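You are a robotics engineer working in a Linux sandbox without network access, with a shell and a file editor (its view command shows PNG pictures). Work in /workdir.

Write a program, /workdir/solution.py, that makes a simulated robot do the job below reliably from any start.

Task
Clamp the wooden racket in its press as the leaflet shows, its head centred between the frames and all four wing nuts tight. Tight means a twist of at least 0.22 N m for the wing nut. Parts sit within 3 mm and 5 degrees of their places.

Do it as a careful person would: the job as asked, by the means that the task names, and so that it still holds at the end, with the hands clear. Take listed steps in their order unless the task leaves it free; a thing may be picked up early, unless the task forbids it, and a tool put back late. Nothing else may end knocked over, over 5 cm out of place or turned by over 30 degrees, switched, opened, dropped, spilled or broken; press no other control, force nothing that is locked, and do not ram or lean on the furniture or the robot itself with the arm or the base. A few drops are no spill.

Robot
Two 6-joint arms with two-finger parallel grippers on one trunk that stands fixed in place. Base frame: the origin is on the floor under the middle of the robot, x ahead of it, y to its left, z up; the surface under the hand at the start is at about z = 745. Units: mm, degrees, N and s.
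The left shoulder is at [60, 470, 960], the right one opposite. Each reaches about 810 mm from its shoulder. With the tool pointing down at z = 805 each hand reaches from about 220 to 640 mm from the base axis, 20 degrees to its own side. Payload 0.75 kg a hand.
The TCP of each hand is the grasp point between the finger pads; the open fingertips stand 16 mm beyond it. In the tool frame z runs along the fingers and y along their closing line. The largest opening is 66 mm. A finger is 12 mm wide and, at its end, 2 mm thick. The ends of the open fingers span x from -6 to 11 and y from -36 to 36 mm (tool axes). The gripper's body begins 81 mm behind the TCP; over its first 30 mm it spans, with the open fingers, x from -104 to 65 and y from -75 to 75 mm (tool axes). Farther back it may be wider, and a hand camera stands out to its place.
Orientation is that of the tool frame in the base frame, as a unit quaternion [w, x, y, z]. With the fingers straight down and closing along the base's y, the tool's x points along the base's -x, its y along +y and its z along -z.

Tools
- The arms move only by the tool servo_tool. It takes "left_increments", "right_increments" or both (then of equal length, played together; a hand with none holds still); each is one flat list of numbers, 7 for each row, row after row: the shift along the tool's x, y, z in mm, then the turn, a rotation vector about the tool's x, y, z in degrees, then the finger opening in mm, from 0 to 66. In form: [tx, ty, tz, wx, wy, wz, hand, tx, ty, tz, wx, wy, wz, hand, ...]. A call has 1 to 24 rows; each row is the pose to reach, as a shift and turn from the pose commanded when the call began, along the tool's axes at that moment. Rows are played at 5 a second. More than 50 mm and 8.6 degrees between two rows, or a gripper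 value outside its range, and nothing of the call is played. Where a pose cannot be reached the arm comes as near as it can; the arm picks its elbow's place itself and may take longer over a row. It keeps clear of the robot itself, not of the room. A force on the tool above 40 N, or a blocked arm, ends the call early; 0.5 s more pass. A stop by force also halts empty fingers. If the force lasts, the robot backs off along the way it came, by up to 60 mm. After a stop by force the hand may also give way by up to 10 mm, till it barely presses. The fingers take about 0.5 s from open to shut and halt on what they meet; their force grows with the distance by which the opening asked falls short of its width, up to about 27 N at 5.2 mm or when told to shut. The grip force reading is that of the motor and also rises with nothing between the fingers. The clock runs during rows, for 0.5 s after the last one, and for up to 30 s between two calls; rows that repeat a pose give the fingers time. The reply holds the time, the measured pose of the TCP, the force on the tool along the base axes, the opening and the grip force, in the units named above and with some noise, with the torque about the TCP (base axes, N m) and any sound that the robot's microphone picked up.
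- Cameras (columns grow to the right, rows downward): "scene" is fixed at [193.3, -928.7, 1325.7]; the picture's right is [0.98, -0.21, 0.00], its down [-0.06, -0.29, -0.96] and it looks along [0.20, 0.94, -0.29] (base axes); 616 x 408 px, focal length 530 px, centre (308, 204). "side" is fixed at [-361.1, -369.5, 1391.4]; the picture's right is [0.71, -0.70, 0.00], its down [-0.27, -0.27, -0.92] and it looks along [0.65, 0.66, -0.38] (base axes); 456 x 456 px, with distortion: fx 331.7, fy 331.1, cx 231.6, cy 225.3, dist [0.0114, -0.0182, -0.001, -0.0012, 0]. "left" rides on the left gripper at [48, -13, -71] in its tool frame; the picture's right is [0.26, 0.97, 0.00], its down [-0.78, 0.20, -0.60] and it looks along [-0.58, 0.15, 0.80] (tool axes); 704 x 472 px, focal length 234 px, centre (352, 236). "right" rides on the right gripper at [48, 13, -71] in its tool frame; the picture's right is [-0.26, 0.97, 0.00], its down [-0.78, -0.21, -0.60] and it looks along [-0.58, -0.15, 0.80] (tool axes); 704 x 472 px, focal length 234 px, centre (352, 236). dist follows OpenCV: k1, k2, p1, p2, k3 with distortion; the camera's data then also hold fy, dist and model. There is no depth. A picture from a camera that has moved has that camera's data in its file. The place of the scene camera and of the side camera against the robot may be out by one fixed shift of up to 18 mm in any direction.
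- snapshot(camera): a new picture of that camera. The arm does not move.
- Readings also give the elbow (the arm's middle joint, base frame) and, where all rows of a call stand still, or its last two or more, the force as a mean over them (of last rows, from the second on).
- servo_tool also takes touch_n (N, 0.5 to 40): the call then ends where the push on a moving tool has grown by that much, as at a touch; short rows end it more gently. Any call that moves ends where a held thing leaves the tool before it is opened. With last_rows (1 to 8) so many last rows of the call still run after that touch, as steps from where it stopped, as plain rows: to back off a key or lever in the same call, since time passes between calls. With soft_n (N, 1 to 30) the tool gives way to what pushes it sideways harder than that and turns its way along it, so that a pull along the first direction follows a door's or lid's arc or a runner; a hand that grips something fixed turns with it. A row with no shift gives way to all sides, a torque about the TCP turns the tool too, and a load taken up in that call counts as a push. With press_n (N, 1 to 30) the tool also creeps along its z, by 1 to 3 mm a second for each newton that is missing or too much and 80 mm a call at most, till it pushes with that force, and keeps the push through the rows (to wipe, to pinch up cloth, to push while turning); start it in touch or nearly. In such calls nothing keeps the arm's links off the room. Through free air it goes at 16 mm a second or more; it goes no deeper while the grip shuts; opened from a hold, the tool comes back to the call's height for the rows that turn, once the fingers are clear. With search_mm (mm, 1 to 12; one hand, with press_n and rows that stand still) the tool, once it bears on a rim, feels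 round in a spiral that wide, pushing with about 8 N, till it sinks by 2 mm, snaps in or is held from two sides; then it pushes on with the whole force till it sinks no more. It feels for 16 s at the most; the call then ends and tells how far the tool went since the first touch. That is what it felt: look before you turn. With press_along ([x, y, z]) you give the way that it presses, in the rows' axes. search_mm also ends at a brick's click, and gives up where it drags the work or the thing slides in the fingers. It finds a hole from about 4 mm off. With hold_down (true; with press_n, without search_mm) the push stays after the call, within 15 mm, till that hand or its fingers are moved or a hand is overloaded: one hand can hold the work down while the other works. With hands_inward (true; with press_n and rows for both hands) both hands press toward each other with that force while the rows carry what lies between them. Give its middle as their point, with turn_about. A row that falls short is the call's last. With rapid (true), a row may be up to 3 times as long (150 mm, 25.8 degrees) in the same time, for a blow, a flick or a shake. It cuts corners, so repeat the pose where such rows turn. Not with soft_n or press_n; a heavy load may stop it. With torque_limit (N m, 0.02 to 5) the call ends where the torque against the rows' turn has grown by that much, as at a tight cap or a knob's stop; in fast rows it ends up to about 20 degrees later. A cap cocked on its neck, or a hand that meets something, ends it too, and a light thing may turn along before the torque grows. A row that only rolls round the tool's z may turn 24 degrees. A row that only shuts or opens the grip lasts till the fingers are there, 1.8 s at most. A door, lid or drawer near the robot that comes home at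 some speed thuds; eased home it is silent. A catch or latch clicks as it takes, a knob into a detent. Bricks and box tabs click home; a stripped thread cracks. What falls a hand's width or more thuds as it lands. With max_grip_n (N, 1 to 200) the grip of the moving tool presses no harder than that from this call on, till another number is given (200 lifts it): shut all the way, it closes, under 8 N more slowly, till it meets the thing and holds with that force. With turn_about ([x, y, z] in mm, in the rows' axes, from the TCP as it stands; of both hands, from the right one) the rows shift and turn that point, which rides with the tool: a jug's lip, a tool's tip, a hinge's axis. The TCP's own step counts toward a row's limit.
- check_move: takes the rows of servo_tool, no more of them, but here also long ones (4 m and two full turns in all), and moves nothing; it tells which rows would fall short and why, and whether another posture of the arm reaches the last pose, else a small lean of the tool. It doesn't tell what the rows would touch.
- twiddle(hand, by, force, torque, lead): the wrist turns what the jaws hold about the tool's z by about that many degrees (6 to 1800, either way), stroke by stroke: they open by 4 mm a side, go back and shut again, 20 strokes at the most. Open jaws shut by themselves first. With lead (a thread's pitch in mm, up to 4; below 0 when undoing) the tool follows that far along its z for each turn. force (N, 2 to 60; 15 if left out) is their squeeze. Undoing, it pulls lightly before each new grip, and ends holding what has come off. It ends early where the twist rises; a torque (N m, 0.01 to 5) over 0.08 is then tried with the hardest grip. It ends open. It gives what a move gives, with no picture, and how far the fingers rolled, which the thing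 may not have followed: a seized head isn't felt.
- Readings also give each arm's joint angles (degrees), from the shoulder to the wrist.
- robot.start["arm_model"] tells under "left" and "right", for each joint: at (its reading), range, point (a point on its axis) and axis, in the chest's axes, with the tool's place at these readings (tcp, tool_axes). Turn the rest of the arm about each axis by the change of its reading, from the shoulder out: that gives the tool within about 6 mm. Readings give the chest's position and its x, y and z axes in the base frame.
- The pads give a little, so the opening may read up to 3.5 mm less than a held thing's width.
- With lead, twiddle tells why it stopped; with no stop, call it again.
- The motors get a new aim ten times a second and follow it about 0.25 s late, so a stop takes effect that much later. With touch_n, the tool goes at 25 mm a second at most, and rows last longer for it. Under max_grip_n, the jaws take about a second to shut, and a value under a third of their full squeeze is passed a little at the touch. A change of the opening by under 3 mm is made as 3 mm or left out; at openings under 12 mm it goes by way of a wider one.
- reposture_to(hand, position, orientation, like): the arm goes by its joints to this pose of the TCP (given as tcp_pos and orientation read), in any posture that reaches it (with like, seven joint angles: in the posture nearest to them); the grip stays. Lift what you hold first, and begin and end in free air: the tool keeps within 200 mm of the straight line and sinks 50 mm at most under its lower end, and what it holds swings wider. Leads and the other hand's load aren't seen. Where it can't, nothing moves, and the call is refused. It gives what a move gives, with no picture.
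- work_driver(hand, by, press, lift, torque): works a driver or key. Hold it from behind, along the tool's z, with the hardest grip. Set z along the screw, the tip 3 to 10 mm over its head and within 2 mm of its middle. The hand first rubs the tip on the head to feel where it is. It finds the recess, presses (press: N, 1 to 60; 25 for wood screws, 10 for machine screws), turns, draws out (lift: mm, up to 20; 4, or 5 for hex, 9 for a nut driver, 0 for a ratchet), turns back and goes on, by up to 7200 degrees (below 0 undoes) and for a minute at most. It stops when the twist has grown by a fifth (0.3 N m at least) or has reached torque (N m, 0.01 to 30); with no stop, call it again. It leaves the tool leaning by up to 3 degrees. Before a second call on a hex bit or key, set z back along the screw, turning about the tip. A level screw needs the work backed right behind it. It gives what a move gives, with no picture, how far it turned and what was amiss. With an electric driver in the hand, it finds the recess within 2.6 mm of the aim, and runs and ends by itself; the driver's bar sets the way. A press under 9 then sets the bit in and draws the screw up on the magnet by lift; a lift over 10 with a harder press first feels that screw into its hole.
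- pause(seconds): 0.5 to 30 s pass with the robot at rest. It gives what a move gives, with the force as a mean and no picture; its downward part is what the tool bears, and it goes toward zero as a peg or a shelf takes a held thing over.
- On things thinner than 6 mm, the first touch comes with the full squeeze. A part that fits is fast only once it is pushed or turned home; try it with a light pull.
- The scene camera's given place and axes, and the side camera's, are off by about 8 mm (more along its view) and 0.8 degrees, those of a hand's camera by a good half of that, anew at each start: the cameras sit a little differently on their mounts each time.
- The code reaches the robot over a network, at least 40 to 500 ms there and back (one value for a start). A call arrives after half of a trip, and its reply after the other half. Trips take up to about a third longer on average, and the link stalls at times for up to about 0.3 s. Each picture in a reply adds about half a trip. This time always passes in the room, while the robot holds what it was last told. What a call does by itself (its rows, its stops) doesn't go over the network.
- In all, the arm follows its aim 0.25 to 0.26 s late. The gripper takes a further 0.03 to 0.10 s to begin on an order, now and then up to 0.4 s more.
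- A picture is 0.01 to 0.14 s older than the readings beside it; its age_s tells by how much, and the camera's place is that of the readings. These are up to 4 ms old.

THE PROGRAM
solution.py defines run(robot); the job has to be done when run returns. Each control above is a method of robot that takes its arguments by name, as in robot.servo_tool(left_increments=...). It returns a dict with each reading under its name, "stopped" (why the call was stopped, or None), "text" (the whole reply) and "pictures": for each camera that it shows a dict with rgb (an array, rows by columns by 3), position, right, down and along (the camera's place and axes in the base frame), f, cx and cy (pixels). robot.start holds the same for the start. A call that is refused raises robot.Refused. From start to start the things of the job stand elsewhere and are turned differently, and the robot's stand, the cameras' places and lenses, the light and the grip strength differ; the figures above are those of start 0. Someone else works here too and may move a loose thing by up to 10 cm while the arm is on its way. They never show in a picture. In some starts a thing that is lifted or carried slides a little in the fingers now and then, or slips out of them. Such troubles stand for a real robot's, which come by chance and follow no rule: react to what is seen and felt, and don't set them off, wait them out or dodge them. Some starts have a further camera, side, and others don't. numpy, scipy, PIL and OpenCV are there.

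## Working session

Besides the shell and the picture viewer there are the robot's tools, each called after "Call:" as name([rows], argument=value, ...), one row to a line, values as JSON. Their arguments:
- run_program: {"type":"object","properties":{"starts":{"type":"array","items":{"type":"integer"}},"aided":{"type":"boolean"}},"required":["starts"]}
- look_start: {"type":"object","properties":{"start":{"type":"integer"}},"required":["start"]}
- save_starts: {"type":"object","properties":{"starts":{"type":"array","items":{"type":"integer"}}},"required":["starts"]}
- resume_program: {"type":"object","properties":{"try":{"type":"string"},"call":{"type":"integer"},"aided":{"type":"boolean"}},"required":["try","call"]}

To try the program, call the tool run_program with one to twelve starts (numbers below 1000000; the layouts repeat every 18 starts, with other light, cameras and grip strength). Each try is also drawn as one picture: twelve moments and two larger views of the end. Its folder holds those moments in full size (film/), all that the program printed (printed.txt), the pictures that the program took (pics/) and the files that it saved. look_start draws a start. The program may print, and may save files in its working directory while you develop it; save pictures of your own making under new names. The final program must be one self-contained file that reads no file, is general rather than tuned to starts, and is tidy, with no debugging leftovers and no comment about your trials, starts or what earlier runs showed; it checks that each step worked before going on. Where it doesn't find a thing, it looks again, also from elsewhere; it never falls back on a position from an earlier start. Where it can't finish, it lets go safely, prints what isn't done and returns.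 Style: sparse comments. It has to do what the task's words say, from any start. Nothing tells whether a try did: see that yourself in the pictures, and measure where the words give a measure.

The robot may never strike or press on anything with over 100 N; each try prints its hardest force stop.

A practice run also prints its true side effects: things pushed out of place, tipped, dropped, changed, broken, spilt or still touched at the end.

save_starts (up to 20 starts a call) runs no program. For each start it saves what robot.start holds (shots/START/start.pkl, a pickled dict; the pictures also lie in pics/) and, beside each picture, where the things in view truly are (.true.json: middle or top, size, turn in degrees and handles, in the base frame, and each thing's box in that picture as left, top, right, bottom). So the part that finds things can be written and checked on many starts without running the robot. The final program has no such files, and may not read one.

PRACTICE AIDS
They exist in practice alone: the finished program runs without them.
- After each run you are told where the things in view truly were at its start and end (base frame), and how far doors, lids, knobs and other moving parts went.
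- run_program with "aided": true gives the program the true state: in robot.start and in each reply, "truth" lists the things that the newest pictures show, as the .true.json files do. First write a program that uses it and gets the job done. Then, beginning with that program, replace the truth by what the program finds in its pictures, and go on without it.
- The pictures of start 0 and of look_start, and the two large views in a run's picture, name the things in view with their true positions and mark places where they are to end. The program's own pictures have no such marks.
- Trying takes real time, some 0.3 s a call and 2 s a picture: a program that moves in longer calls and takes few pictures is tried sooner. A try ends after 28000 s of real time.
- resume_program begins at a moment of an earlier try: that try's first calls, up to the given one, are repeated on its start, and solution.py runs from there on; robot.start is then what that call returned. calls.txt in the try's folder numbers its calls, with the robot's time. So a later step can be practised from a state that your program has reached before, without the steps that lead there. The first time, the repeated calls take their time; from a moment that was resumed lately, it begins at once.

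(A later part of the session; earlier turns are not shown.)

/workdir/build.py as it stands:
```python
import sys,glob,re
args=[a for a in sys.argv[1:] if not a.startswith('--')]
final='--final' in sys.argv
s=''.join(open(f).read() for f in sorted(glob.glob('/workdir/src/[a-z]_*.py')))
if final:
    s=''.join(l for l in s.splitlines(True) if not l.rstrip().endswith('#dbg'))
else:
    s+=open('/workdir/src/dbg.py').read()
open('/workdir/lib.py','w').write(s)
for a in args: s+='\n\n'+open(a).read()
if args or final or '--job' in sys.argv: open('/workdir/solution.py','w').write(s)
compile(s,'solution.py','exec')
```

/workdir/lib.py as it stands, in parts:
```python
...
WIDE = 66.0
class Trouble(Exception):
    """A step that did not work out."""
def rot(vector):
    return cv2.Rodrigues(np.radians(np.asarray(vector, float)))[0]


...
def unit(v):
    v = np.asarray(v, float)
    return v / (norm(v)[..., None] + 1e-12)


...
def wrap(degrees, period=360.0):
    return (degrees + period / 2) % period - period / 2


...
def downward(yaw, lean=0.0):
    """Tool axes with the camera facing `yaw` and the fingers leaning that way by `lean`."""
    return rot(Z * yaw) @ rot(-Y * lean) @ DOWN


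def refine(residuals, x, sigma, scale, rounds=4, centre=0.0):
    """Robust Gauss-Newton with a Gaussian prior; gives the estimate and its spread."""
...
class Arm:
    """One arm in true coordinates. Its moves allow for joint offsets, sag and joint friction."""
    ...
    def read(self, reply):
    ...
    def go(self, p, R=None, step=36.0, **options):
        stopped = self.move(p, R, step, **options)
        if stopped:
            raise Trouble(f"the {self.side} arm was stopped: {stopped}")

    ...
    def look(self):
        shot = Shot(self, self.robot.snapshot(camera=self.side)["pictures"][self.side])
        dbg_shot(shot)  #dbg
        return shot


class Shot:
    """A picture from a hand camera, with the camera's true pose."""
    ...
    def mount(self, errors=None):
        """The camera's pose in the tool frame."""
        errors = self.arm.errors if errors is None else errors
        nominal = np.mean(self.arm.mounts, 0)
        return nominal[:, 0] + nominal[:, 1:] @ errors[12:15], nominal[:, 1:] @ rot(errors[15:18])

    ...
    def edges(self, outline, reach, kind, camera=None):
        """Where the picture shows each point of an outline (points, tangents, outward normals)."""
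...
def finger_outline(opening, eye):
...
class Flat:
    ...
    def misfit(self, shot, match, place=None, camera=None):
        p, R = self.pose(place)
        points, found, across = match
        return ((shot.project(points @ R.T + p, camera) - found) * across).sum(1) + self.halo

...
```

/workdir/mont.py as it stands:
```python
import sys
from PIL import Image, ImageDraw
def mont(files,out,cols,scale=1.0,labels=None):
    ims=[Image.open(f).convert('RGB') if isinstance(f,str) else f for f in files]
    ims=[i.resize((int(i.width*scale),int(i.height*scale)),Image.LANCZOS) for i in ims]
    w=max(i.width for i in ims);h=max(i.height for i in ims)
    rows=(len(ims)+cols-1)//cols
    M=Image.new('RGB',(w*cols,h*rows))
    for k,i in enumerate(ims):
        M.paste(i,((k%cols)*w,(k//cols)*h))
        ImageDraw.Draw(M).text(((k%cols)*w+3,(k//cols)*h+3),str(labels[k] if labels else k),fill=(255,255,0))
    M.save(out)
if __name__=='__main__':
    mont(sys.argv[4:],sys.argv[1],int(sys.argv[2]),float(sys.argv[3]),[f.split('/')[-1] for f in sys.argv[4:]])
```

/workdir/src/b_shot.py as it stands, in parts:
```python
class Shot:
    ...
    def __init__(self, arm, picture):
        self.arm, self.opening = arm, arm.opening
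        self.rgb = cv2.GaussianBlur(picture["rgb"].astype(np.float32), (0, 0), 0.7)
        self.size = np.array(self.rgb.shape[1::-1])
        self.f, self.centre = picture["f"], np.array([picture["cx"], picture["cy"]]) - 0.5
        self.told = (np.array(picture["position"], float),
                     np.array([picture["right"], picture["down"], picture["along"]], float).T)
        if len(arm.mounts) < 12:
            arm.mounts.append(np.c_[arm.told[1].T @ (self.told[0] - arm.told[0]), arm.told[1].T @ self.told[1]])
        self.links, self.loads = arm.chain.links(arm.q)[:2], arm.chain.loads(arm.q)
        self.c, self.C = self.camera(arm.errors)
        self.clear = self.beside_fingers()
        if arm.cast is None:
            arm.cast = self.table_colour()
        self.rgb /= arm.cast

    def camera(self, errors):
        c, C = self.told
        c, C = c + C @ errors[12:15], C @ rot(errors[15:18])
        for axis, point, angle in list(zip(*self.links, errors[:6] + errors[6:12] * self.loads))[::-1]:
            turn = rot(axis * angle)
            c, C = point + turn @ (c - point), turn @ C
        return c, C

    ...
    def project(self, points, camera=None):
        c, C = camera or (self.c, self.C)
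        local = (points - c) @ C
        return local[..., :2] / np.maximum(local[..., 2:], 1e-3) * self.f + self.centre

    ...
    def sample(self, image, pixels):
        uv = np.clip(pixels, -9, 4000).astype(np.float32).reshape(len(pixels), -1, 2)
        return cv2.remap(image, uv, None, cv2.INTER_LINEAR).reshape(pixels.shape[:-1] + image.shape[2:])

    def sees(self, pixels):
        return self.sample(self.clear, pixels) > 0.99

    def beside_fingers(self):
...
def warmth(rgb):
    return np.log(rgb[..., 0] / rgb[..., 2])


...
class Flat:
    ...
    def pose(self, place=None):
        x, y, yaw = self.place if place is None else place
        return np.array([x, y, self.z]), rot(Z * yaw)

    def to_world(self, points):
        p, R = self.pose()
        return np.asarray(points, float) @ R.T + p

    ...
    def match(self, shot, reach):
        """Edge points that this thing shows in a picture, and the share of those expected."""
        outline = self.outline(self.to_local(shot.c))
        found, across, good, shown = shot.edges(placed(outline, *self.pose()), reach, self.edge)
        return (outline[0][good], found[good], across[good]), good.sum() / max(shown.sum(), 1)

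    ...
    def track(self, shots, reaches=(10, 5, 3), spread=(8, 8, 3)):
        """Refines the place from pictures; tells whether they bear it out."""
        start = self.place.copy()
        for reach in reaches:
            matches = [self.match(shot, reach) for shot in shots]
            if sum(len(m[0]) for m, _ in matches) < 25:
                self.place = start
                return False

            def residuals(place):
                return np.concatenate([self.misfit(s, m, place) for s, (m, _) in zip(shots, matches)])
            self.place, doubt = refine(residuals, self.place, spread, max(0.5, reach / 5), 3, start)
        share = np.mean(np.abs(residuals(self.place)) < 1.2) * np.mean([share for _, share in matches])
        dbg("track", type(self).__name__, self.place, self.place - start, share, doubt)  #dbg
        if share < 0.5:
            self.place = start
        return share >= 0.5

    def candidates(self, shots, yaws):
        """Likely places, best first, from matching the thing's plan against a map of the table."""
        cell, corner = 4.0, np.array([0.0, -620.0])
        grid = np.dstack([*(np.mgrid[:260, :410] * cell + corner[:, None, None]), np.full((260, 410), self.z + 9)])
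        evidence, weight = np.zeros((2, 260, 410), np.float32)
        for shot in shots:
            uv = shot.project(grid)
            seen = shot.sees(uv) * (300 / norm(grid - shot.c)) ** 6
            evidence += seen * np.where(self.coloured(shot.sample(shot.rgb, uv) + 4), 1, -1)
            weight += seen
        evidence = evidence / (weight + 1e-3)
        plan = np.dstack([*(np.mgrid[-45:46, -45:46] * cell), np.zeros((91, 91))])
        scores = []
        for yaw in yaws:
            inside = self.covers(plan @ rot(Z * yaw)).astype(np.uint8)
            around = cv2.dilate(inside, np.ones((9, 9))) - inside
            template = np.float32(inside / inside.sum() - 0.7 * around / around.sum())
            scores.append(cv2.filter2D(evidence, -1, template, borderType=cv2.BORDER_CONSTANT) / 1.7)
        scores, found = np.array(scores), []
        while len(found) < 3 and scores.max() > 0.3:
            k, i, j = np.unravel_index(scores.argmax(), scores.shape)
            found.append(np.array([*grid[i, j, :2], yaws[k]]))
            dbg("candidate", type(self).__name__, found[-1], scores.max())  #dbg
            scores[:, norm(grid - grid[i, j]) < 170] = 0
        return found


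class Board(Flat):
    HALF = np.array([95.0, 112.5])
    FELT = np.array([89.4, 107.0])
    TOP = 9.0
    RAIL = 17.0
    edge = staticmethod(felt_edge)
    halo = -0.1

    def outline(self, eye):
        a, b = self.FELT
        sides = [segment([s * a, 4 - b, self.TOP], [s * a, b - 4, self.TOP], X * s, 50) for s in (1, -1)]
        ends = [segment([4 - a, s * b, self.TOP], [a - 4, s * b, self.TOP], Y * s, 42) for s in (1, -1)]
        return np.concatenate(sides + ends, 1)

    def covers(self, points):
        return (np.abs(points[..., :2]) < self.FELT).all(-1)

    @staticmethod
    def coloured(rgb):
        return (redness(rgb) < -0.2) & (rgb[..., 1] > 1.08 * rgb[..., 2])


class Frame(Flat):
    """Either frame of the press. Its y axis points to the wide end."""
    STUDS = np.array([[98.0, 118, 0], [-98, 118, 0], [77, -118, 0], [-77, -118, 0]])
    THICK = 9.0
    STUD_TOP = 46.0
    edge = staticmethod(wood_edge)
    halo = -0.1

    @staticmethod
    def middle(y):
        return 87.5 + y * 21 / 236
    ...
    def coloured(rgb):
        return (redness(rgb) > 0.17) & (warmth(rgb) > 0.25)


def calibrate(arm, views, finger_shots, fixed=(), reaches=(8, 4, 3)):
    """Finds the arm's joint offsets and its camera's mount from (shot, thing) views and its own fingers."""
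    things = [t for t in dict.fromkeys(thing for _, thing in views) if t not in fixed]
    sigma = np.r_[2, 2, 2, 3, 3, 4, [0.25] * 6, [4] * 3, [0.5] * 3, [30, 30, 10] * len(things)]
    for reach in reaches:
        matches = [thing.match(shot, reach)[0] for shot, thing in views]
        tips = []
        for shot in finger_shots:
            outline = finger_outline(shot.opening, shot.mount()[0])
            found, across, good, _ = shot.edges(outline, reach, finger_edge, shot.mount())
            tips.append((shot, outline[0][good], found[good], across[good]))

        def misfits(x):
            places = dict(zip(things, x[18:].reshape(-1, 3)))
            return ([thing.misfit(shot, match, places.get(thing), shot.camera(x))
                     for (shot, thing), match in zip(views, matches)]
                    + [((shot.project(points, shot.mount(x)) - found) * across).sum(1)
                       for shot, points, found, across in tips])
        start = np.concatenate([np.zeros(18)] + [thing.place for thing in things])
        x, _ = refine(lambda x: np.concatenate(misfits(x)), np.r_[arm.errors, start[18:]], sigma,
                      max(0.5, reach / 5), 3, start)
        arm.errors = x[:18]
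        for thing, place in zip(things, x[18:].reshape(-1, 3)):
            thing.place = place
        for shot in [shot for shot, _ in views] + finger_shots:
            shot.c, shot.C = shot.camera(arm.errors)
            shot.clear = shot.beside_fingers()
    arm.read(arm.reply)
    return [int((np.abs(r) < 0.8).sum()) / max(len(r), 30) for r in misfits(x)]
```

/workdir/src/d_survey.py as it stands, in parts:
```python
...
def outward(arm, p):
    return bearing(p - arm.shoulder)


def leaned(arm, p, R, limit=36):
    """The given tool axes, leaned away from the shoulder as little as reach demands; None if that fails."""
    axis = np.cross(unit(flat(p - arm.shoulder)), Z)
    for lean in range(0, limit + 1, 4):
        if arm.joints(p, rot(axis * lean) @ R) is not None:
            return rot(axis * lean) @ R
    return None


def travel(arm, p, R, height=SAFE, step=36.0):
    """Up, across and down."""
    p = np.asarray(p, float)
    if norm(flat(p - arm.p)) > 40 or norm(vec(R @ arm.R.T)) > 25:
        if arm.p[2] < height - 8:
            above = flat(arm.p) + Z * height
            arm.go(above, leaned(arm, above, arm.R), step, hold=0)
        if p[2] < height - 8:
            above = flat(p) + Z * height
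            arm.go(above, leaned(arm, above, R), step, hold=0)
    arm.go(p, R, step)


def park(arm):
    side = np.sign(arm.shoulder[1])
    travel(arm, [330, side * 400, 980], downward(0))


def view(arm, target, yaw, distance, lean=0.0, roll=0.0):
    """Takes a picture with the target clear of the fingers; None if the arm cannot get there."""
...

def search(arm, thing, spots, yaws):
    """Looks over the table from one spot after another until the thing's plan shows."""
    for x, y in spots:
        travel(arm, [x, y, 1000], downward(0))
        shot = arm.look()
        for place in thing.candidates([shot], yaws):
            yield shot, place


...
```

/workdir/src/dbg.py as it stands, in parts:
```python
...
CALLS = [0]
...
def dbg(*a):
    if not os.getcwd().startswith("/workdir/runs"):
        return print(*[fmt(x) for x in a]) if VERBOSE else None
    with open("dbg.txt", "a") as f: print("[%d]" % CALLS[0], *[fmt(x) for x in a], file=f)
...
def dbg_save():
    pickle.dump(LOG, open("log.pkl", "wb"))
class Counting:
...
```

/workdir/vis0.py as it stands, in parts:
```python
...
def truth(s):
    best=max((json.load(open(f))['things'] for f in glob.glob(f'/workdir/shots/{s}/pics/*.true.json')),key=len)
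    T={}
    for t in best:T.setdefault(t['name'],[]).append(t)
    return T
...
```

View /workdir/v/a.png

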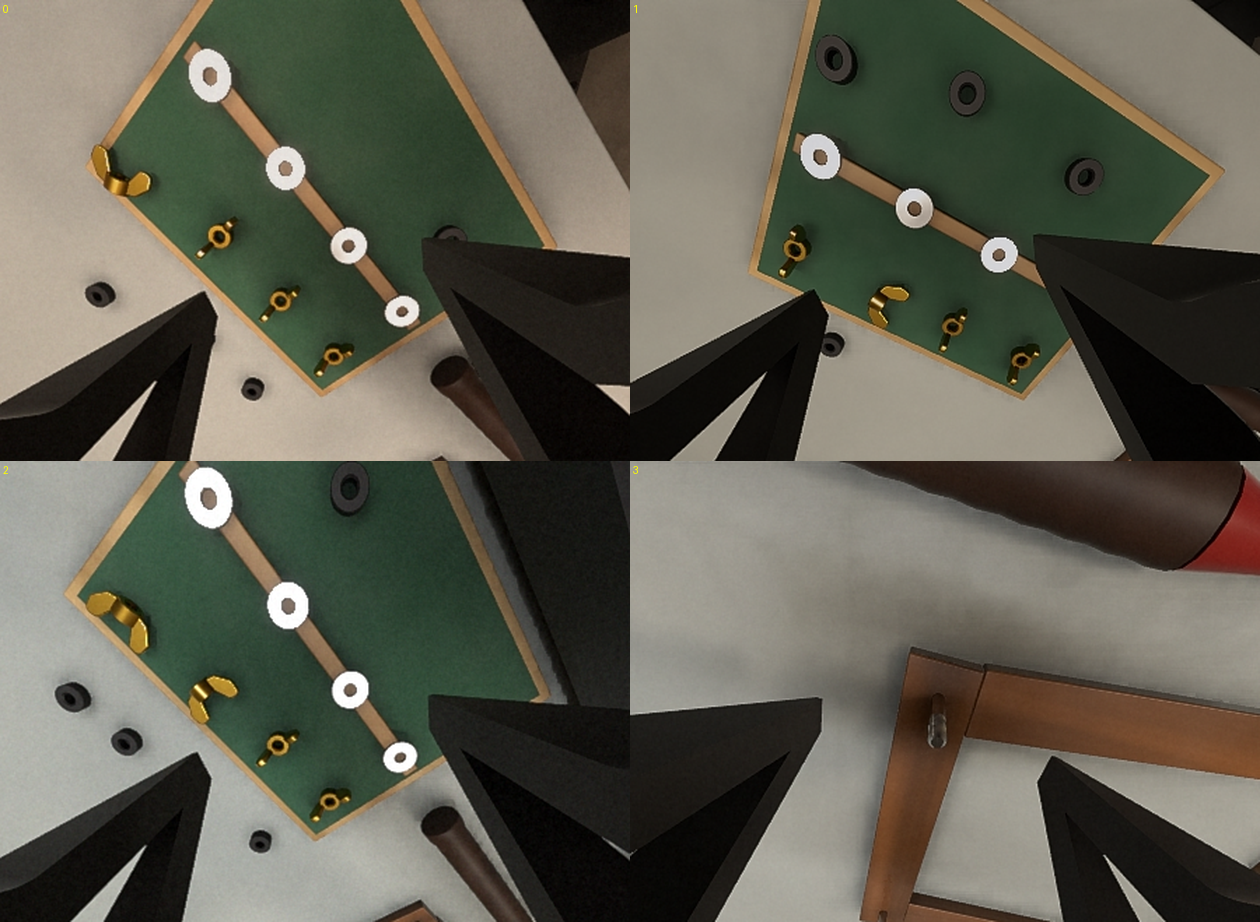

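```bash
cd /workdir
python3 - <<'E'
s=open('src/d_survey.py').read()
a=s.index('def search(')
s=s[:a]+'''def sight(arm, thing, shot, yaws):
    """Places a thing from one picture of a calibrated arm; tells whether it shows there."""
    known = thing.place
    for place in thing.candidates([shot], yaws):
        thing.place = place
        if thing.track([shot], (14, 8, 4, 3), (15, 15, 5)) and thing.confirmed(shot):
            return True
    thing.place = known
    return False


def teach(arm, thing, first, place):
    """Calibrates an arm on views of a thing; gives the views if they agree."""
    thing.place, arm.errors = place, np.zeros(18)
    middle = thing.pose()[0]
    ahead = outward(arm, middle)
    shots = [first]
    for yaw, distance, lean, roll, opening in ((0, 290, 0, 0, 66), (70, 270, -8, 8, 66), (35, 230, 10, -12, 44),
                                               (-35, 300, 14, 10, 30), (-75, 260, -6, -8, 66), (0, 220, -10, 0, 66)):
        arm.grip = opening
        shot = view(arm, middle, ahead + yaw, distance, lean, roll)
        shots += [shot] if shot else []
    views = [(shot, thing) for shot in shots]
    calibrate(arm, [], shots, (16, 9, 5))
    for count in range(1, len(views) + 1):
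        calibrate(arm, views[:count], shots[:4], (22, 12, 6) if count < 4 else (10, 5))
    scores = calibrate(arm, views, shots)
    dbg("teach", arm.side, thing.place, arm.errors, np.array(scores))  #dbg
    agree = len(views) > 4 and np.median(scores[:len(views)]) > 0.7 and np.median(scores[len(views):]) > 0.7
    return views if agree and thing.confirmed(shots[1]) else None


def acquaint(arm, thing, spots, yaws):
    """Looks over the table from one spot after another, and calibrates the arm on the thing once it shows."""
    for x, y, yaw in spots:
        arm.grip, arm.errors = WIDE, np.zeros(18)
        travel(arm, [x, y, 1000], downward(yaw))
        shot = arm.look()
        for place in thing.candidates([shot], yaws):
            thing.place = place
            views = thing.confirmed(shot) and teach(arm, thing, shot, place)
            if views:
                return views
    raise Trouble(f"the {thing.name} was not found")


def swung(place, centre, angle):
    return np.r_[(centre + rot(Z * angle) @ (np.r_[place[:2], 0] - centre))[:2], place[2] + angle]


def unite(arms, places):
    """The turns about each shoulder that make two arms agree on the place of one thing."""
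    def gap(turns):
        a, b = (swung(place, arm.shoulder, turn) for arm, place, turn in zip(arms, places, turns))
        return np.r_[(a - b)[:2], 3 * wrap(a[2] - b[2], 180)]
    turns, _ = refine(gap, [0, 0], [3, 3], 50)
    dbg("unite", turns, gap(turns))  #dbg
    return turns
'''
open('src/d_survey.py','w').write(s)
s=open('src/b_shot.py').read()
s=s.replace("def calibrate(arm, views, finger_shots, fixed=(), reaches=(8, 4, 3)):","def calibrate(arm, views, finger_shots, reaches=(8, 4, 3)):")
s=s.replace("things = [t for t in dict.fromkeys(thing for _, thing in views) if t not in fixed]","things = list(dict.fromkeys(thing for _, thing in views))")
s=s.replace('''    for reach in reaches:
        matches = [thing.match(shot, reach)[0] for shot, thing in views]
''','''    for reach in reaches:
        for shot in [shot for shot, _ in views] + finger_shots:
            shot.update()
        matches = [thing.match(shot, reach)[0] for shot, thing in views]
''')
s=s.replace('''        for shot in [shot for shot, _ in views] + finger_shots:
            shot.c, shot.C = shot.camera(arm.errors)
            shot.clear = shot.beside_fingers()
    arm.read(arm.reply)''','''    for shot in [shot for shot, _ in views] + finger_shots:
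        shot.update()
    arm.read(arm.reply)''')
s=s.replace("places.get(thing), shot.camera(x))","places[thing], shot.camera(x))")
s=s.replace('''        self.c, self.C = self.camera(arm.errors)
        self.clear = self.beside_fingers()
        if arm.cast is None:''','''        self.update()
        if arm.cast is None:''')
s=s.replace('''    def camera(self, errors):''','''    def update(self):
        self.c, self.C = self.camera(self.arm.errors)
        self.clear = self.beside_fingers()

    def camera(self, errors):''')
s=s.replace('''    def candidates(self, shots, yaws):''','''    def confirmed(self, shot):
        return True

    def candidates(self, shots, yaws):''')
s=s.replace('''class Board(Flat):
''','''class Board(Flat):
    name = "fittings board"
''')
s=s.replace('''    """Either frame of the press. Its y axis points to the wide end."""
''','''    """The studded frame. Its y axis points to the wide end."""
    name = "studded frame"
''')
s=s.replace('''def calibrate(''','''    def barred(self, shot):
        """Whether wood runs across the frame's opening."""
        grid = np.dstack([*np.meshgrid(np.linspace(-45, 45, 10), np.linspace(-36, 36, 25)), np.full((25, 10), 20.0)])
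        uv = shot.project(self.to_world(grid))
        seen = shot.sees(uv)
        wood = self.coloured(shot.sample(shot.rgb, uv) + 4) & seen
        return (wood.sum(1) / np.maximum(seen.sum(1), 4)).max() > 0.7

    def confirmed(self, shot):
        return not self.barred(shot)


class TopFrame(Frame):
    name = "top frame"

    def confirmed(self, shot):
        return self.barred(shot)


def calibrate(''').replace('''(warmth(rgb) > 0.25)


    def barred''','''(warmth(rgb) > 0.25)

    def barred''')
open('src/b_shot.py','w').write(s)
s=open('src/d_survey.py').read()
s=s.replace('''            arm.go(above, leaned(arm, above, arm.R), step, hold=0)
''','''            arm.go(above, leaned(arm, above, arm.R), step, hold=0)
''')
s=s.replace('''    """The given tool axes, leaned away from the shoulder as little as reach demands; None if that fails."""''','''    """The given tool axes, leaned away from the shoulder as little as reach demands."""''')
s=s.replace('''            return rot(axis * lean) @ R
    return None''','''            return rot(axis * lean) @ R
    return R''')
open('src/d_survey.py','w').write(s)
s=open('src/dbg.py').read()
s+='''def checkpoint(job, name=""):
    robot = job.robot
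    job.robot = job.left.robot = job.right.robot = None
    for arm in (job.left, job.right): arm.reply = {k: v for k, v in arm.reply.items() if k != "pictures"}
    import io
    class P(pickle.Pickler):
        def persistent_id(self, o):
            if isinstance(o, type) and o.__module__ == Arm.__module__: return o.__name__
    with open("state_%d.pkl" % CALLS[0], "wb") as f: P(f).dump(job)
    job.robot = job.left.robot = job.right.robot = robot
    dbg("CHECKPOINT", name, "clock", max(job.left.reply["clock"], job.right.reply["clock"]), "cpu", time.process_time())
def restore(robot, path):
    class U(pickle.Unpickler):
        def persistent_load(self, name): return globals()[name]
    job = U(open(path, "rb")).load()
    job.robot = job.left.robot = job.right.robot = robot
    CALLS[0] = int(path.split("_")[-1][:-4])
    return job
'''
open('src/dbg.py','w').write(s)
E
cat > src/j_job.py <<'E'


class Job:
    def __init__(self, robot):
        self.robot = robot
        self.left, self.right = Arm(robot, "left"), Arm(robot, "right")
        self.board, self.frame, self.top = Board(), Frame(), TopFrame()

    def survey(self):
        """Calibrates both arms and finds the board and the two frames."""
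        left, right, board, frame, top = self.left, self.right, self.board, self.frame, self.top
        park(left)
        acquaint(right, board, [(300, -110, 0), (300, -280, 0), (280, -40, 30), (380, -200, 0)], np.arange(-40, 41, 4.0))
        park(right)
        views = acquaint(left, frame, [(380, 260, 0), (380, 120, 0), (380, 400, 0), (300, 260, 0)], np.arange(-60, 61, 4.0))
        shots = [shot for shot, _ in views]
        by_right = board.place.copy()
        for thing, middle, yaws in ((top, frame.to_world([150, 340, 0]), np.arange(-180, 180, 4.0)),
                                    (board, board.pose()[0], by_right[2] + np.arange(-8, 9, 4.0))):
            found = []
            for turn, distance in ((0, 320), (35, 280), (-35, 280), (0, 400)):
                shot = view(left, middle, outward(left, middle) + turn, distance, 10) if len(found) < 2 else None
                if shot and sight(left, thing, shot, yaws):
                    found, middle = found + [(shot, thing)], thing.pose()[0]
            if not found:
                raise Trouble(f"the {thing.name} was not found")
            views += found
        scores = calibrate(left, views, shots, (12, 6, 4, 3))
        dbg("left", left.errors, np.array(scores))  #dbg
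        turns = unite((left, right), (board.place, by_right))
        for arm, turn in zip((left, right), turns):
            arm.errors[0] += turn * arm.chain.axes[0][2]
            arm.read(arm.reply)
        for thing in (board, frame, top):
            thing.place = swung(thing.place, left.shoulder, turns[0])
            dbg(thing.name, thing.place)  #dbg
E
cat > t1.py <<'E'
def run(robot):
    robot=Counting(robot)
    try:
        job=Job(robot); job.survey(); checkpoint(job,'survey')
    finally: dbg_save()
E
python3 build.py t1.py
```

```text
(no output)
```

Call:
run_program(starts=[1,8])

```text
start 1: the program ran to its end; ended at 74 s after 38 calls; force stops 0; side effects: none; picture: runs/010_start1/film.png
truly, at the start (base frame, mm): studded press frame middle [535.0, 168.0, 768.0], turned -89.0 degrees; wooden racket middle [382.0, 280.0, 756.0], turned -89.0 degrees; top press frame middle [700.0, 502.0, 759.0], turned -101.0 degrees; black spacer middle [319.0, -149.0, 759.0], turned -166.0 degrees; steel washer middle [376.0, -111.0, 763.0], turned 90.0 degrees; black spacer middle [500.0, -238.0, 750.0], turned 159.0 degrees; steel washer middle [376.0, -167.0, 763.0], turned 90.0 degrees; black spacer middle [316.0, -223.0, 759.0], turned 90.0 degrees; steel washer middle [376.0, -223.0, 763.0], turned 90.0 degrees; black spacer middle [333.0, -286.0, 759.0], turned 111.0 degrees; steel washer middle [376.0, -279.0, 763.0], turned 90.0 degrees; wing nut middle [434.0, -111.0, 764.0], turned -180.0 degrees; wing nut middle [434.0, -167.0, 764.0], turned 180.0 degrees; wing nut middle [442.0, -215.0, 761.0], turned 171.0 degrees; wing nut middle [434.0, -279.0, 764.0], turned 180.0 degrees; fittings board middle [376.0, -195.0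, 753.0], turned -90.0 degrees
truly, at the end (base frame, mm): studded press frame middle [535.0, 168.0, 768.0], turned -89.0 degrees; wooden racket middle [382.0, 280.0, 756.0], turned -89.0 degrees; top press frame middle [700.0, 502.0, 759.0], turned -101.0 degrees; black spacer middle [319.0, -149.0, 759.0], turned -166.0 degrees; steel washer middle [376.0, -111.0, 763.0], turned 90.0 degrees; black spacer middle [500.0, -238.0, 750.0], turned 159.0 degrees; steel washer middle [376.0, -167.0, 763.0], turned 90.0 degrees; black spacer middle [316.0, -223.0, 759.0], turned 90.0 degrees; steel washer middle [376.0, -223.0, 763.0], turned 90.0 degrees; black spacer middle [333.0, -286.0, 759.0], turned 111.0 degrees; steel washer middle [376.0, -279.0, 763.0], turned 90.0 degrees; wing nut middle [434.0, -111.0, 764.0], turned -180.0 degrees; wing nut middle [434.0, -167.0, 764.0], turned 180.0 degrees; wing nut middle [442.0, -215.0, 761.0], turned 171.0 degrees; wing nut middle [434.0, -279.0, 764.0], turned 180.0 degrees; fittings board middle [376.0, -195.0, 753.0], turned -90.0 degrees

start 8: the program ran to its end; ended at 70 s after 38 calls; force stops 0; side effects: none; picture: runs/010_start8/film.png
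truly, at the start (base frame, mm): studded press frame middle [470.0, 359.0, 768.0], turned -89.0 degrees; wooden racket middle [317.0, 471.0, 756.0], turned -89.0 degrees; top press frame middle [591.0, 729.0, 759.0], turned -82.0 degrees; black spacer middle [432.0, 58.0, 750.0], turned -114.0 degrees; steel washer middle [326.0, 89.0, 763.0], turned 90.0 degrees; black spacer middle [476.0, 56.0, 750.0], turned 48.0 degrees; steel washer middle [326.0, 33.0, 763.0], turned 90.0 degrees; black spacer middle [400.0, -91.0, 759.0], turned -6.0 degrees; steel washer middle [326.0, -23.0, 763.0], turned 90.0 degrees; black spacer middle [469.0, -19.0, 750.0], turned 102.0 degrees; steel washer middle [326.0, -79.0, 763.0], turned 90.0 degrees; wing nut middle [384.0, 89.0, 764.0], turned -180.0 degrees; wing nut middle [384.0, 33.0, 764.0], turned -180.0 degrees; wing nut middle [384.0, -23.0, 764.0], turned 180.0 degrees; wing nut middle [396.0, -58.0, 761.0], turned 10.0 degrees; fittings board middle [326.0, 5.0, 753.0], turned -90.0 degrees
truly, at the end (base frame, mm): studded press frame middle [470.0, 359.0, 768.0], turned -89.0 degrees; wooden racket middle [317.0, 471.0, 756.0], turned -89.0 degrees; top press frame middle [591.0, 729.0, 759.0], turned -82.0 degrees; black spacer middle [432.0, 58.0, 750.0], turned -114.0 degrees; steel washer middle [326.0, 89.0, 763.0], turned 90.0 degrees; black spacer middle [476.0, 56.0, 750.0], turned 48.0 degrees; steel washer middle [326.0, 33.0, 763.0], turned 90.0 degrees; black spacer middle [400.0, -91.0, 759.0], turned -6.0 degrees; steel washer middle [326.0, -23.0, 763.0], turned 90.0 degrees; black spacer middle [469.0, -19.0, 750.0], turned 102.0 degrees; steel washer middle [326.0, -79.0, 763.0], turned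 90.0 degrees; wing nut middle [384.0, 89.0, 764.0], turned -180.0 degrees; wing nut middle [384.0, 33.0, 764.0], turned -180.0 degrees; wing nut middle [384.0, -23.0, 764.0], turned 180.0 degrees; wing nut middle [396.0, -58.0, 761.0], turned 10.0 degrees; fittings board middle [326.0, 5.0, 753.0], turned -90.0 degrees
```

```bash
cd /workdir && grep -hv candidate runs/010*/dbg.txt | sed 's/  */ /g'
```

```text
[15] teach right [ 392.06 -196.86 -0.48] [ 0.01 0.83 -0.22 -1.86 -2.89 -0.84 0. -0.05 -0.11 0.1 0.16 -0. 4.32 -0.55 0.25 0.09 -0. 0.01] [1. 1. 1. 1. 1. 1. 1. 0.99 1. 1. 1. 0.99 0.98 0.99]
[30] teach left [522.18 159.93 0.52] [ 0.01 0.03 0.39 1.75 1.65 4.22 0. -0.02 0.02 -0.48 0.06 0. 0.64 -0.91 7.08 0.45 -0.1 -0.06] [1. 0.96 0.99 0.91 0.96 1. 0.98 0.98 1. 0.98 1. 0.99 1. 1. ]
[32] track TopFrame [690.98 494.76 -12.33] [ 2.98 -1.24 -0.33] 0.97 [0.09 0.11 0.06]
[34] track TopFrame [691.02 495.15 -12.33] [-0.98 -0.85 -0.33] 0.96 [0.09 0.1 0.07]
[36] track Board [ 357.9 -202.57 -0.88] [-2.1 1.43 -0.4 ] 0.82 [0.13 0.15 0.12]
[38] track Board [ 359.21 -202.18 -0.79] [-0.79 1.82 -0.32] 0.75 [0.09 0.13 0.08]
[38] left [-0.01 -0.46 0.57 1.75 1.5 4.18 0. 0.01 0.06 -0.39 -0.11 0. 0.57 -0.86 7.09 0.48 -0.07 -0.06] [0.99 0.95 0.99 0.92 0.93 0.98 0.98 0.98 0.93 0.55 0.69 0.98 1. 0.98 1. 0.99 1. 1. ]
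[38] unite [2.27 1.39] [-0.02 -0.83 1.58]
[38] fittings board [ 385.32 -189.72 1.44]
[38] studded frame [533.64 178.97 2.79]
[38] top frame [689. 520. -10.05]
[38] CHECKPOINT survey clock 73.30 cpu 5.45
[15] teach right [333.73 4.75 0.12] [-0.01 -0.17 -0.44 0.08 -2.95 -3.59 0. 0.01 0.16 0.26 0.08 0. 3.14 0.24 -1.3 0.46 -0.11 -0.23] [1. 1. 1. 1. 0.99 1. 1. 1. 0.99 1. 1. 1. 0.98 0.97]
[30] teach left [471.07 357.89 1.18] [ 0.02 -0.12 0.81 0.49 -1.15 1.05 0. -0. -0.09 -0.38 -0.12 -0. -0.37 -2.38 5.35 -0.1 -0.07 -0.32] [0.99 0.98 0.99 0.91 0.93 0.99 0.98 1. 0.97 0.99 0.97 0.99 1. 1. ]
[32] track TopFrame [595.14 728.66 7.51] [-0.86 0.66 -0.49] 0.97 [0.08 0.12 0.06]
[34] track TopFrame [595.08 729.02 7.26] [-0.92 1.02 -0.74] 0.84 [0.1 0.11 0.08]
[36] track Board [326.94 3.24 -0.07] [-1.06 -0.76 -0.2 ] 0.99 [0.12 0.13 0.1 ]
[38] track Board [327.15 3.59 -0.13] [-0.85 -0.41 -0.25] 0.93 [0.08 0.13 0.07]
[38] left [ 0.02 -0.52 0.75 0.5 -1.19 1.06 0. 0.03 -0.03 -0.22 -0.06 -0. -0.28 -2.41 5.31 -0.09 -0.09 -0.33] [0.99 0.98 0.99 0.91 0.93 0.99 0.98 0.99 0.92 1. 1. 1. 0.97 0.99 0.97 0.99 1. 1. ]
[38] unite [0.52 0.39] [-0.01 0.26 -0.41]
[38] fittings board [330.46 6.87 0.38]
[38] studded frame [471.12 361.73 1.7 ]
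[38] top frame [591.41 732.8 7.9 ]
[38] CHECKPOINT survey clock 69.80 cpu 5.45
```

```bash
cd /workdir && cat > dev.py <<'E'
from lib import *
import lib,glob,json
from PIL import Image
from vis0 import truth
from mont import mont
class Fake:
    def __init__(s,st): s.start=st
def load(run,state=None):
    run=glob.glob(f'/workdir/runs/{run}*')[0]
    state=state or max(glob.glob(run+'/state_*.pkl'),key=lambda f:int(f.split('_')[-1][:-4]))
    job=restore(None,state); shots={}
    for e in pickle.load(open(run+'/log.pkl','rb')):
        if e['kind']!='shot': continue
        arm=getattr(job,e['side']); s=Shot.__new__(Shot); s.__dict__.update(e['d']); s.arm=arm
        f=glob.glob(f"{run}/pics/{e['n']:03d}_{e['side']}.png")
        if not f: continue
        s.raw=np.array(Image.open(f[0]).convert('RGB'))
        s.rgb=cv2.GaussianBlur(s.raw.astype(np.float32),(0,0),0.7)/arm.cast; s.update(); shots[e['n']]=s
    return job,shots
def crop(shot,centre,half=60,scale=3,marks=(),gain=1.0):
    c=np.round(centre).astype(int)
    im=cv2.warpAffine(np.clip(shot.raw*gain,0,255).astype(np.uint8),np.float32([[scale,0,(half-c[0]+.5)*scale-.5],[0,scale,(half-c[1]+.5)*scale-.5]]),(int(2*half*scale),)*2,flags=cv2.INTER_CUBIC)
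    for k,m in enumerate(marks):
        for u in np.reshape(m,(-1,2)):
            cv2.circle(im,tuple(np.int32(np.clip(((u-c+half+.5)*scale-.5)*16,-1e6,1e6))),12,[(255,0,0),(0,255,255),(255,255,0),(0,255,0)][k%4],-1,cv2.LINE_AA,4)
    return Image.fromarray(im)
E
cat > an7.py <<'E'
from dev import *
import sys
lib.VERBOSE=False
for s in (1,8):
    job,sh=load(f'010_start{s}'); T=truth(s); n=sorted(sh)
    things=[job.board,job.frame,job.top]
    tp=[np.r_[T[k][0]['centre'][:2],T[k][0]['yaw']+90] for k in ('fittings board','studded press frame','top press frame')]
    for arm,views in ((job.right,[(sh[k],job.board) for k in n[:7]]),(job.left,[(sh[k],job.frame) for k in n[7:14]]+[(sh[k],job.top) for k in n[14:16]]+[(sh[k],job.board) for k in n[16:]])):
        keep=[t.place.copy() for t in things]
        shots=[v[0] for v in views][:7]
        calibrate(arm,views,shots,(14,8,4,3))
        matches=[t.match(q,3)[0] for q,t in views]; tips=[]
        for shot in shots:
            o=finger_outline(shot.opening,shot.mount()[0]); f,a,g,_=shot.edges(o,3,finger_edge,shot.mount()); tips.append((shot,o[0][g],f[g],a[g]))
        def mis(x):
            P=dict(zip(things,x[18:].reshape(-1,3)))
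            return [t.misfit(q,m,P[t],q.camera(x)) for (q,t),m in zip(views,matches)]+[((q.project(p,q.mount(x))-f)*a).sum(1) for q,p,f,a in tips]
        for sp in ([30,30,10],[.3,.3,.3]):
            sigma=np.r_[2,2,2,3,3,4,[.25]*6,[4]*3,[.5]*3,sp*3]
            x,d=refine(lambda x:np.concatenate(mis(x)),np.r_[arm.errors,np.concatenate([t.place for t in things])],sigma,.5,8,np.r_[np.zeros(18),np.concatenate(tp)])
            r=mis(x)
            print(s,arm.side,x[:18],'\n   doubt',d[:6],'place err',x[18:]-np.concatenate(tp),'\n   rms',np.array([np.median(np.abs(v))*1.48 for v in r[:len(views)]]))
        for t,p in zip(things,keep): t.place=p
E
python3 an7.py | sed 's/  */ /g'
```

```text
1 right [ 0.29 -1.03 -0.39 -6.4 -1.41 2.87 0. -0.04 -0.07 -0.01 -0. 0. 0.13 -1.11 7.11 0.29 0.2 -0.03] 
 doubt [1.78 1.43 1.23 0.38 0.81 3.14] place err [ 15.42 -23.01 15.13 0. 0. 0. 0. 0. 0. ] 
 rms [1.15 0.22 nan nan nan]
1 right [ 5.16 -0.85 -3.04 -7.36 2.77 22.56 0. 0.08 -0.32 -0.01 -0.01 0. 0.14 -0.88 7.09 0.44 0.2 0. ] 
 doubt [0.31 1.35 1.07 0.28 0.65 0.66] place err [ 0.02 -0.04 0.2 0. 0. 0. 0. 0. 0. ] 
 rms [3.03 0.42 nan nan nan]
numpy/_core/fromnumeric.py:3860: RuntimeWarning: Mean of empty slice.
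  return _methods._mean(a, axis=axis, dtype=dtype,
numpy/_core/_methods.py:144: RuntimeWarning: invalid value encountered in scalar divide
  ret = ret.dtype.type(ret / rcount)
Traceback (most recent call last):
  File "/workdir/an7.py", line 11, in <module>
    calibrate(arm,views,shots,(14,8,4,3))
    ~~~~~~~~~^^^^^^^^^^^^^^^^^^^^^^^^^^^^
  File "/workdir/lib.py", line 591, in calibrate
    x, _ = refine(lambda x: np.concatenate(misfits(x)), np.r_[arm.errors, start[18:]], sigma,
           ~~~~~~^^^^^^^^^^^^^^^^^^^^^^^^^^^^^^^^^^^^^^^^^^^^^^^^^^^^^^^^^^^^^^^^^^^^^^^^^^^^
  File "/workdir/lib.py", line 63, in refine
    r = residuals(x)
  File "/workdir/lib.py", line 591, in <lambda>
    x, _ = refine(lambda x: np.concatenate(misfits(x)), np.r_[arm.errors, start[18:]], sigma,
                            ~~~~~~~~~~~~~~^^^^^^^^^^^^
ValueError: need at least one array to concatenate
```

```bash
cd /workdir && ls runs/010_start1/pics/*.png | xargs -n1 basename | tr '\n' ' '; grep snap runs/010_start1/calls.txt | cut -d' ' -f1 | tr '\n' ' '
```

```text
000_left.png 000_right.png 000_scene.png 000_side.png 004_right.png 006_right.png 009_right.png 011_right.png 014_right.png 016_right.png 019_right.png 023_left.png 025_left.png 028_left.png 030_left.png 033_left.png 035_left.png 038_left.png 040_left.png 043_left.png 046_left.png 048_left.png 3 5 7 9 11 13 15 18 20 22 24 26 28 30 32 34 36 38 
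```

```bash
cd /workdir && python3 - <<'E'
s=open('dev.py').read()
s=s.replace('''    for e in pickle.load(open(run+'/log.pkl','rb')):
        if e['kind']!='shot': continue
''','''    files=sorted([f for f in glob.glob(run+'/pics/*.png') if not f.split('/')[-1].startswith('000')],key=lambda f:int(f.split('/')[-1].split('_')[0]))
    job.log=pickle.load(open(run+'/log.pkl','rb')); E=[e for e in job.log if e['kind']=='shot']
    for e,f in zip(E,files[len(files)-len(E):]):
        if only and e['n'] not in only: continue
''').replace('''        f=glob.glob(f"{run}/pics/{e['n']:03d}_{e['side']}.png")
        if not f: continue
''','').replace('f[0]','f').replace('def load(run,state=None):','def load(run,only=None,state=None):')
open('dev.py','w').write(s)
E
python3 an7.py | sed 's/  */ /g'
```

```text
1 right [ 0.33 0.83 -0.23 -1.86 -2.89 -0.85 0. -0.05 -0.11 0.1 0.16 -0. 4.32 -0.55 0.25 0.09 -0. 0.01] 
 doubt [1.76 0.3 0.28 0.03 0.13 0.15] place err [14.55 -0.02 -0.16 0. 0. 0. 0. 0. 0. ] 
 rms [0.17 0.11 0.12 0.23 0.11 0.14 0.18]
1 right [ 1.58 -2.69 1.98 -1.82 -4.13 0.12 0. 0.15 0.1 0.99 0.23 -0. 4.23 -0.3 0.16 0.24 0.05 0.01] 
 doubt [0.05 0.17 0.24 0.04 0.1 0.13] place err [0.44 0.35 0.16 0. 0. 0. 0. 0. 0. ] 
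 rms [0.52 0.24 0.3 0.12 0.71 0.28 0.15]
1 left [-0.74 -0.4 0.83 1.75 1.51 4.2 0. 0.01 -0.01 -0.41 -0.06 0. 0.59 -0.86 7.1 0.48 -0.08 -0.06] 
 doubt [1.19 0.18 0.51 0.02 0.06 0.07] place err [-8.37 -3.38 -0.07 -9.24 -1.74 0.26 -9.71 1.07 -0.58] 
 rms [0.16 0.26 0.19 0.2 0.2 0.21 0.32 0.39 0.29 0.44 0.57]
1 left [-1. 2.05 -0.95 1.63 1.72 4.21 0. -0.13 0.01 -1.22 -0.04 0. 0.79 -0.96 7.17 0.41 -0.21 -0.08] 
 doubt [0.02 0.13 0.51 0.03 0.07 0.07] place err [-1.19 -0.36 0.23 -1.56 -3.01 0.48 -2.24 4.25 -0.49] 
 rms [0.27 0.5 0.2 0.52 0.26 0.21 0.57 0.4 1.46 3.96 4.05]
8 right [ 0.19 -0.16 -0.42 0.08 -2.95 -3.59 0. 0.01 0.16 0.26 0.08 0. 3.14 0.24 -1.29 0.47 -0.11 -0.23] 
 doubt [1.66 0.25 0.54 0.04 0.12 0.12] place err [6.08 0.72 0.32 0. 0. 0. 0. 0. 0. ] 
 rms [0.09 0.12 0.19 0.1 0.24 0.3 0.14]
8 right [ 0.72 -1.05 0.17 0.05 -3.04 -3.34 0. 0.06 0.18 0.69 -0.28 0. 3.1 0.32 -1.34 0.51 -0.08 -0.23] 
 doubt [0.04 0.17 0.54 0.04 0.12 0.11] place err [0.27 0.35 0.61 0. 0. 0. 0. 0. 0. ] 
 rms [0.11 0.22 0.22 0.17 0.29 0.25 0.16]
8 left [-0.05 -0.52 0.76 0.5 -1.2 1.05 0. 0.03 -0.03 -0.22 -0.07 -0. -0.29 -2.41 5.3 -0.09 -0.09 -0.33] 
 doubt [1.34 0.15 0.18 0.02 0.09 0.1 ] place err [ 0.84 -0.2 -0.08 0.24 -0.45 0.24 2.43 -0.34 -0.57] 
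 rms [0.22 0.19 0.2 0.3 0.25 0.24 0.36 0.36 0.44 0.19 0.25]
8 left [-0.11 -0.81 0.9 0.51 -1.28 1.08 0. 0.05 -0.01 -0.14 -0.03 0. -0.28 -2.39 5.3 -0.07 -0.09 -0.33] 
 doubt [0.02 0.1 0.15 0.02 0.07 0.09] place err [ 0.71 0.68 -0.01 -0.44 0.06 0.32 1.32 -0.26 -0.48] 
 rms [0.23 0.18 0.22 0.29 0.25 0.24 0.35 0.33 0.42 0.12 0.38]
```

```bash
cd /workdir && cat > an7.py <<'E'
from dev import *
import sys
lib.VERBOSE=False
def cam(q,x,ex):
    c,C=q.camera(x); ax,pt=q.links
    c=c+ex[3]*unit(pt[2]-pt[1])+ex[4]*unit(pt[4]-pt[2])
    T=rot([ex[1],ex[2],0]); s=q.arm.shoulder
    return s+T@(c-s)+Z*ex[0],T@C
for s in (1,8):
    job,sh=load(f'010_start{s}'); T=truth(s); n=sorted(sh)
    things=[job.board,job.frame,job.top]
    tp=[np.r_[T[k][0]['centre'][:2],T[k][0]['yaw']+90] for k in ('fittings board','studded press frame','top press frame')]
    for arm,views in ((job.left,[(sh[k],job.frame) for k in n[7:14]]+[(sh[k],job.top) for k in n[14:16]]+[(sh[k],job.board) for k in n[16:]]),(job.right,[(sh[k],job.board) for k in n[:7]])):
        shots=[v[0] for v in views][:7]
        calibrate(arm,views,shots,(14,8,4,3))
        matches=[t.match(q,3)[0] for q,t in views]; tips=[]
        for shot in shots:
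            o=finger_outline(shot.opening,shot.mount()[0]); f,a,g,_=shot.edges(o,3,finger_edge,shot.mount()); tips.append((shot,o[0][g],f[g],a[g]))
        def mis(x):
            P=dict(zip(things,x[18:27].reshape(-1,3)))
            return [t.misfit(q,m,P[t],cam(q,x,x[27:]))+x[32+(t is job.board)] for (q,t),m in zip(views,matches)]+[((q.project(p,q.mount(x))-f)*a).sum(1) for q,p,f,a in tips]
        e=1e-4
        for sp in ([e]*7,[8]+[e]*6,[8,1,1,e,e,e,e],[8,e,e,3,3,e,e],[8,e,e,e,e,1,1]):
            sigma=np.r_[2,2,2,3,3,4,[.25]*6,[4]*3,[.5]*3,[30,30,10]*3,sp]
            x,d=refine(lambda x:np.concatenate(mis(x)),np.r_[arm.errors,np.concatenate([t.place for t in things]),[0]*7],sigma,.5,6,np.r_[np.zeros(18),np.concatenate(tp),[0]*7])
            r=mis(x)
            print(s,arm.side,x[1:6],x[7:11],'ex',x[27:],'cost %.0f'%np.log1p((np.concatenate(r)/.5)**2).sum(),np.array([np.median(np.abs(v))*1.48 for v in r[:len(views)]])[-4:])
E
python3 an7.py | sed 's/  */ /g;s/0\././g'
```

```text
1 left [-.41 .83 1.75 1.51 4.2 ] [ .01 -.01 -.4 -.06] ex [-. . -. -. . -. .] cost 1076 [.39 .29 .43 .57]
1 left [-.95 .58 1.76 1.71 4.18] [ .03 .05 -.37 -.05] ex [-3.11 . -. -. . -. . ] cost 1036 [.35 .3 .42 .52]
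1 left [-.03 .97 1.82 1.5 4.32] [ .02 -.02 -.13 -.15] ex [-2.12 -.15 -.77 -. . . -. ] cost 709 [.25 .25 .2 .19]
1 left [-1.31 .99 1.77 1.7 4.2 ] [ .04 . -.31 -.06] ex [-3.48 . -. -.61 .47 -. . ] cost 1031 [.34 .29 .43 .59]
1 left [-.89 .67 1.75 1.64 4.18] [ .03 .04 -.39 -.16] ex [-2.68 . -. -. . -.01 .56] cost 1001 [.32 .31 1.23 .53]
1 right [ .8 -.7 -1.82 -2.96 -1.59] [-.05 .01 .03 .11] ex [ . -. . . . . -.] cost 176 [.32 .11 .14 .1 ]
1 right [ .95 -.63 -1.82 -3.19 -1.38] [-.05 .04 .03 .13] ex [ 2.23 -. . . . . -. ] cost 171 [.27 .1 .13 .07]
1 right [ .28 -.55 -1.78 -3. -1.35] [-.03 .01 -.03 .16] ex [ 1.54 -.39 .32 . . . -. ] cost 166 [.14 .11 .08 .1 ]
1 right [ .72 -.46 -1.83 -3.24 -1.29] [-.03 .05 .03 .06] ex [ 1.81 -. . .62 .42 . -. ] cost 171 [.32 .11 .13 .08]
1 right [ .85 -.57 -1.82 -3.25 -1.28] [-.04 .06 .05 .09] ex [ 2.15 -. . . . . -.11] cost 171 [.29 .09 .13 .07]
8 left [-.52 .76 .5 -1.2 1.05] [ .03 -.03 -.22 -.07] ex [-. -. . -. -. . -.] cost 887 [.36 .44 .19 .25]
8 left [-.95 .69 .51 -1.02 .95] [ .05 -.02 -.09 -.06] ex [-2.03 -. . . -. . -. ] cost 863 [.39 .43 .18 .25]
8 left [ .34 .43 .5 -.93 .86] [-.02 -.07 -.14 -.12] ex [-2.65 -.24 -.46 . -. . . ] cost 704 [.25 .39 .15 .14]
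8 left [-.83 .75 .52 -1.05 .91] [ .04 -.03 -.11 -.17] ex [-2.45 -. . .66 -.41 . -. ] cost 855 [.39 .43 .17 .24]
8 left [-.78 .49 .51 -.98 .94] [ .05 . -.08 -.05] ex [-1.71 -. -. . -. .1 -.14] cost 787 [.31 .35 .23 .2 ]
8 right [-.16 -.42 .08 -2.95 -3.59] [.01 .16 .26 .08] ex [ . -. -. . . . -.] cost 156 [.1 .24 .3 .14]
8 right [-.1 -.46 .08 -2.97 -3.6 ] [.01 .16 .26 .09] ex [ .35 -. -. . . . -. ] cost 155 [.1 .23 .3 .14]
8 right [-.75 -.12 .09 -2.94 -3.62] [.02 .11 .1 .04] ex [-.31 -.45 -.06 . . . -. ] cost 129 [.16 .13 .32 .1 ]
8 right [ .28 -.13 .1 -2.83 -3.61] [-. .03 -. .01] ex [ .69 -. -. 1.52 1.54 . -. ] cost 133 [.08 .2 .28 .14]
8 right [ .36 -.28 .09 -2.92 -3.59] [-.01 .08 .15 .08] ex [ 1.28 -. -. . . . -.36] cost 133 [.1 .12 .3 .12]
```

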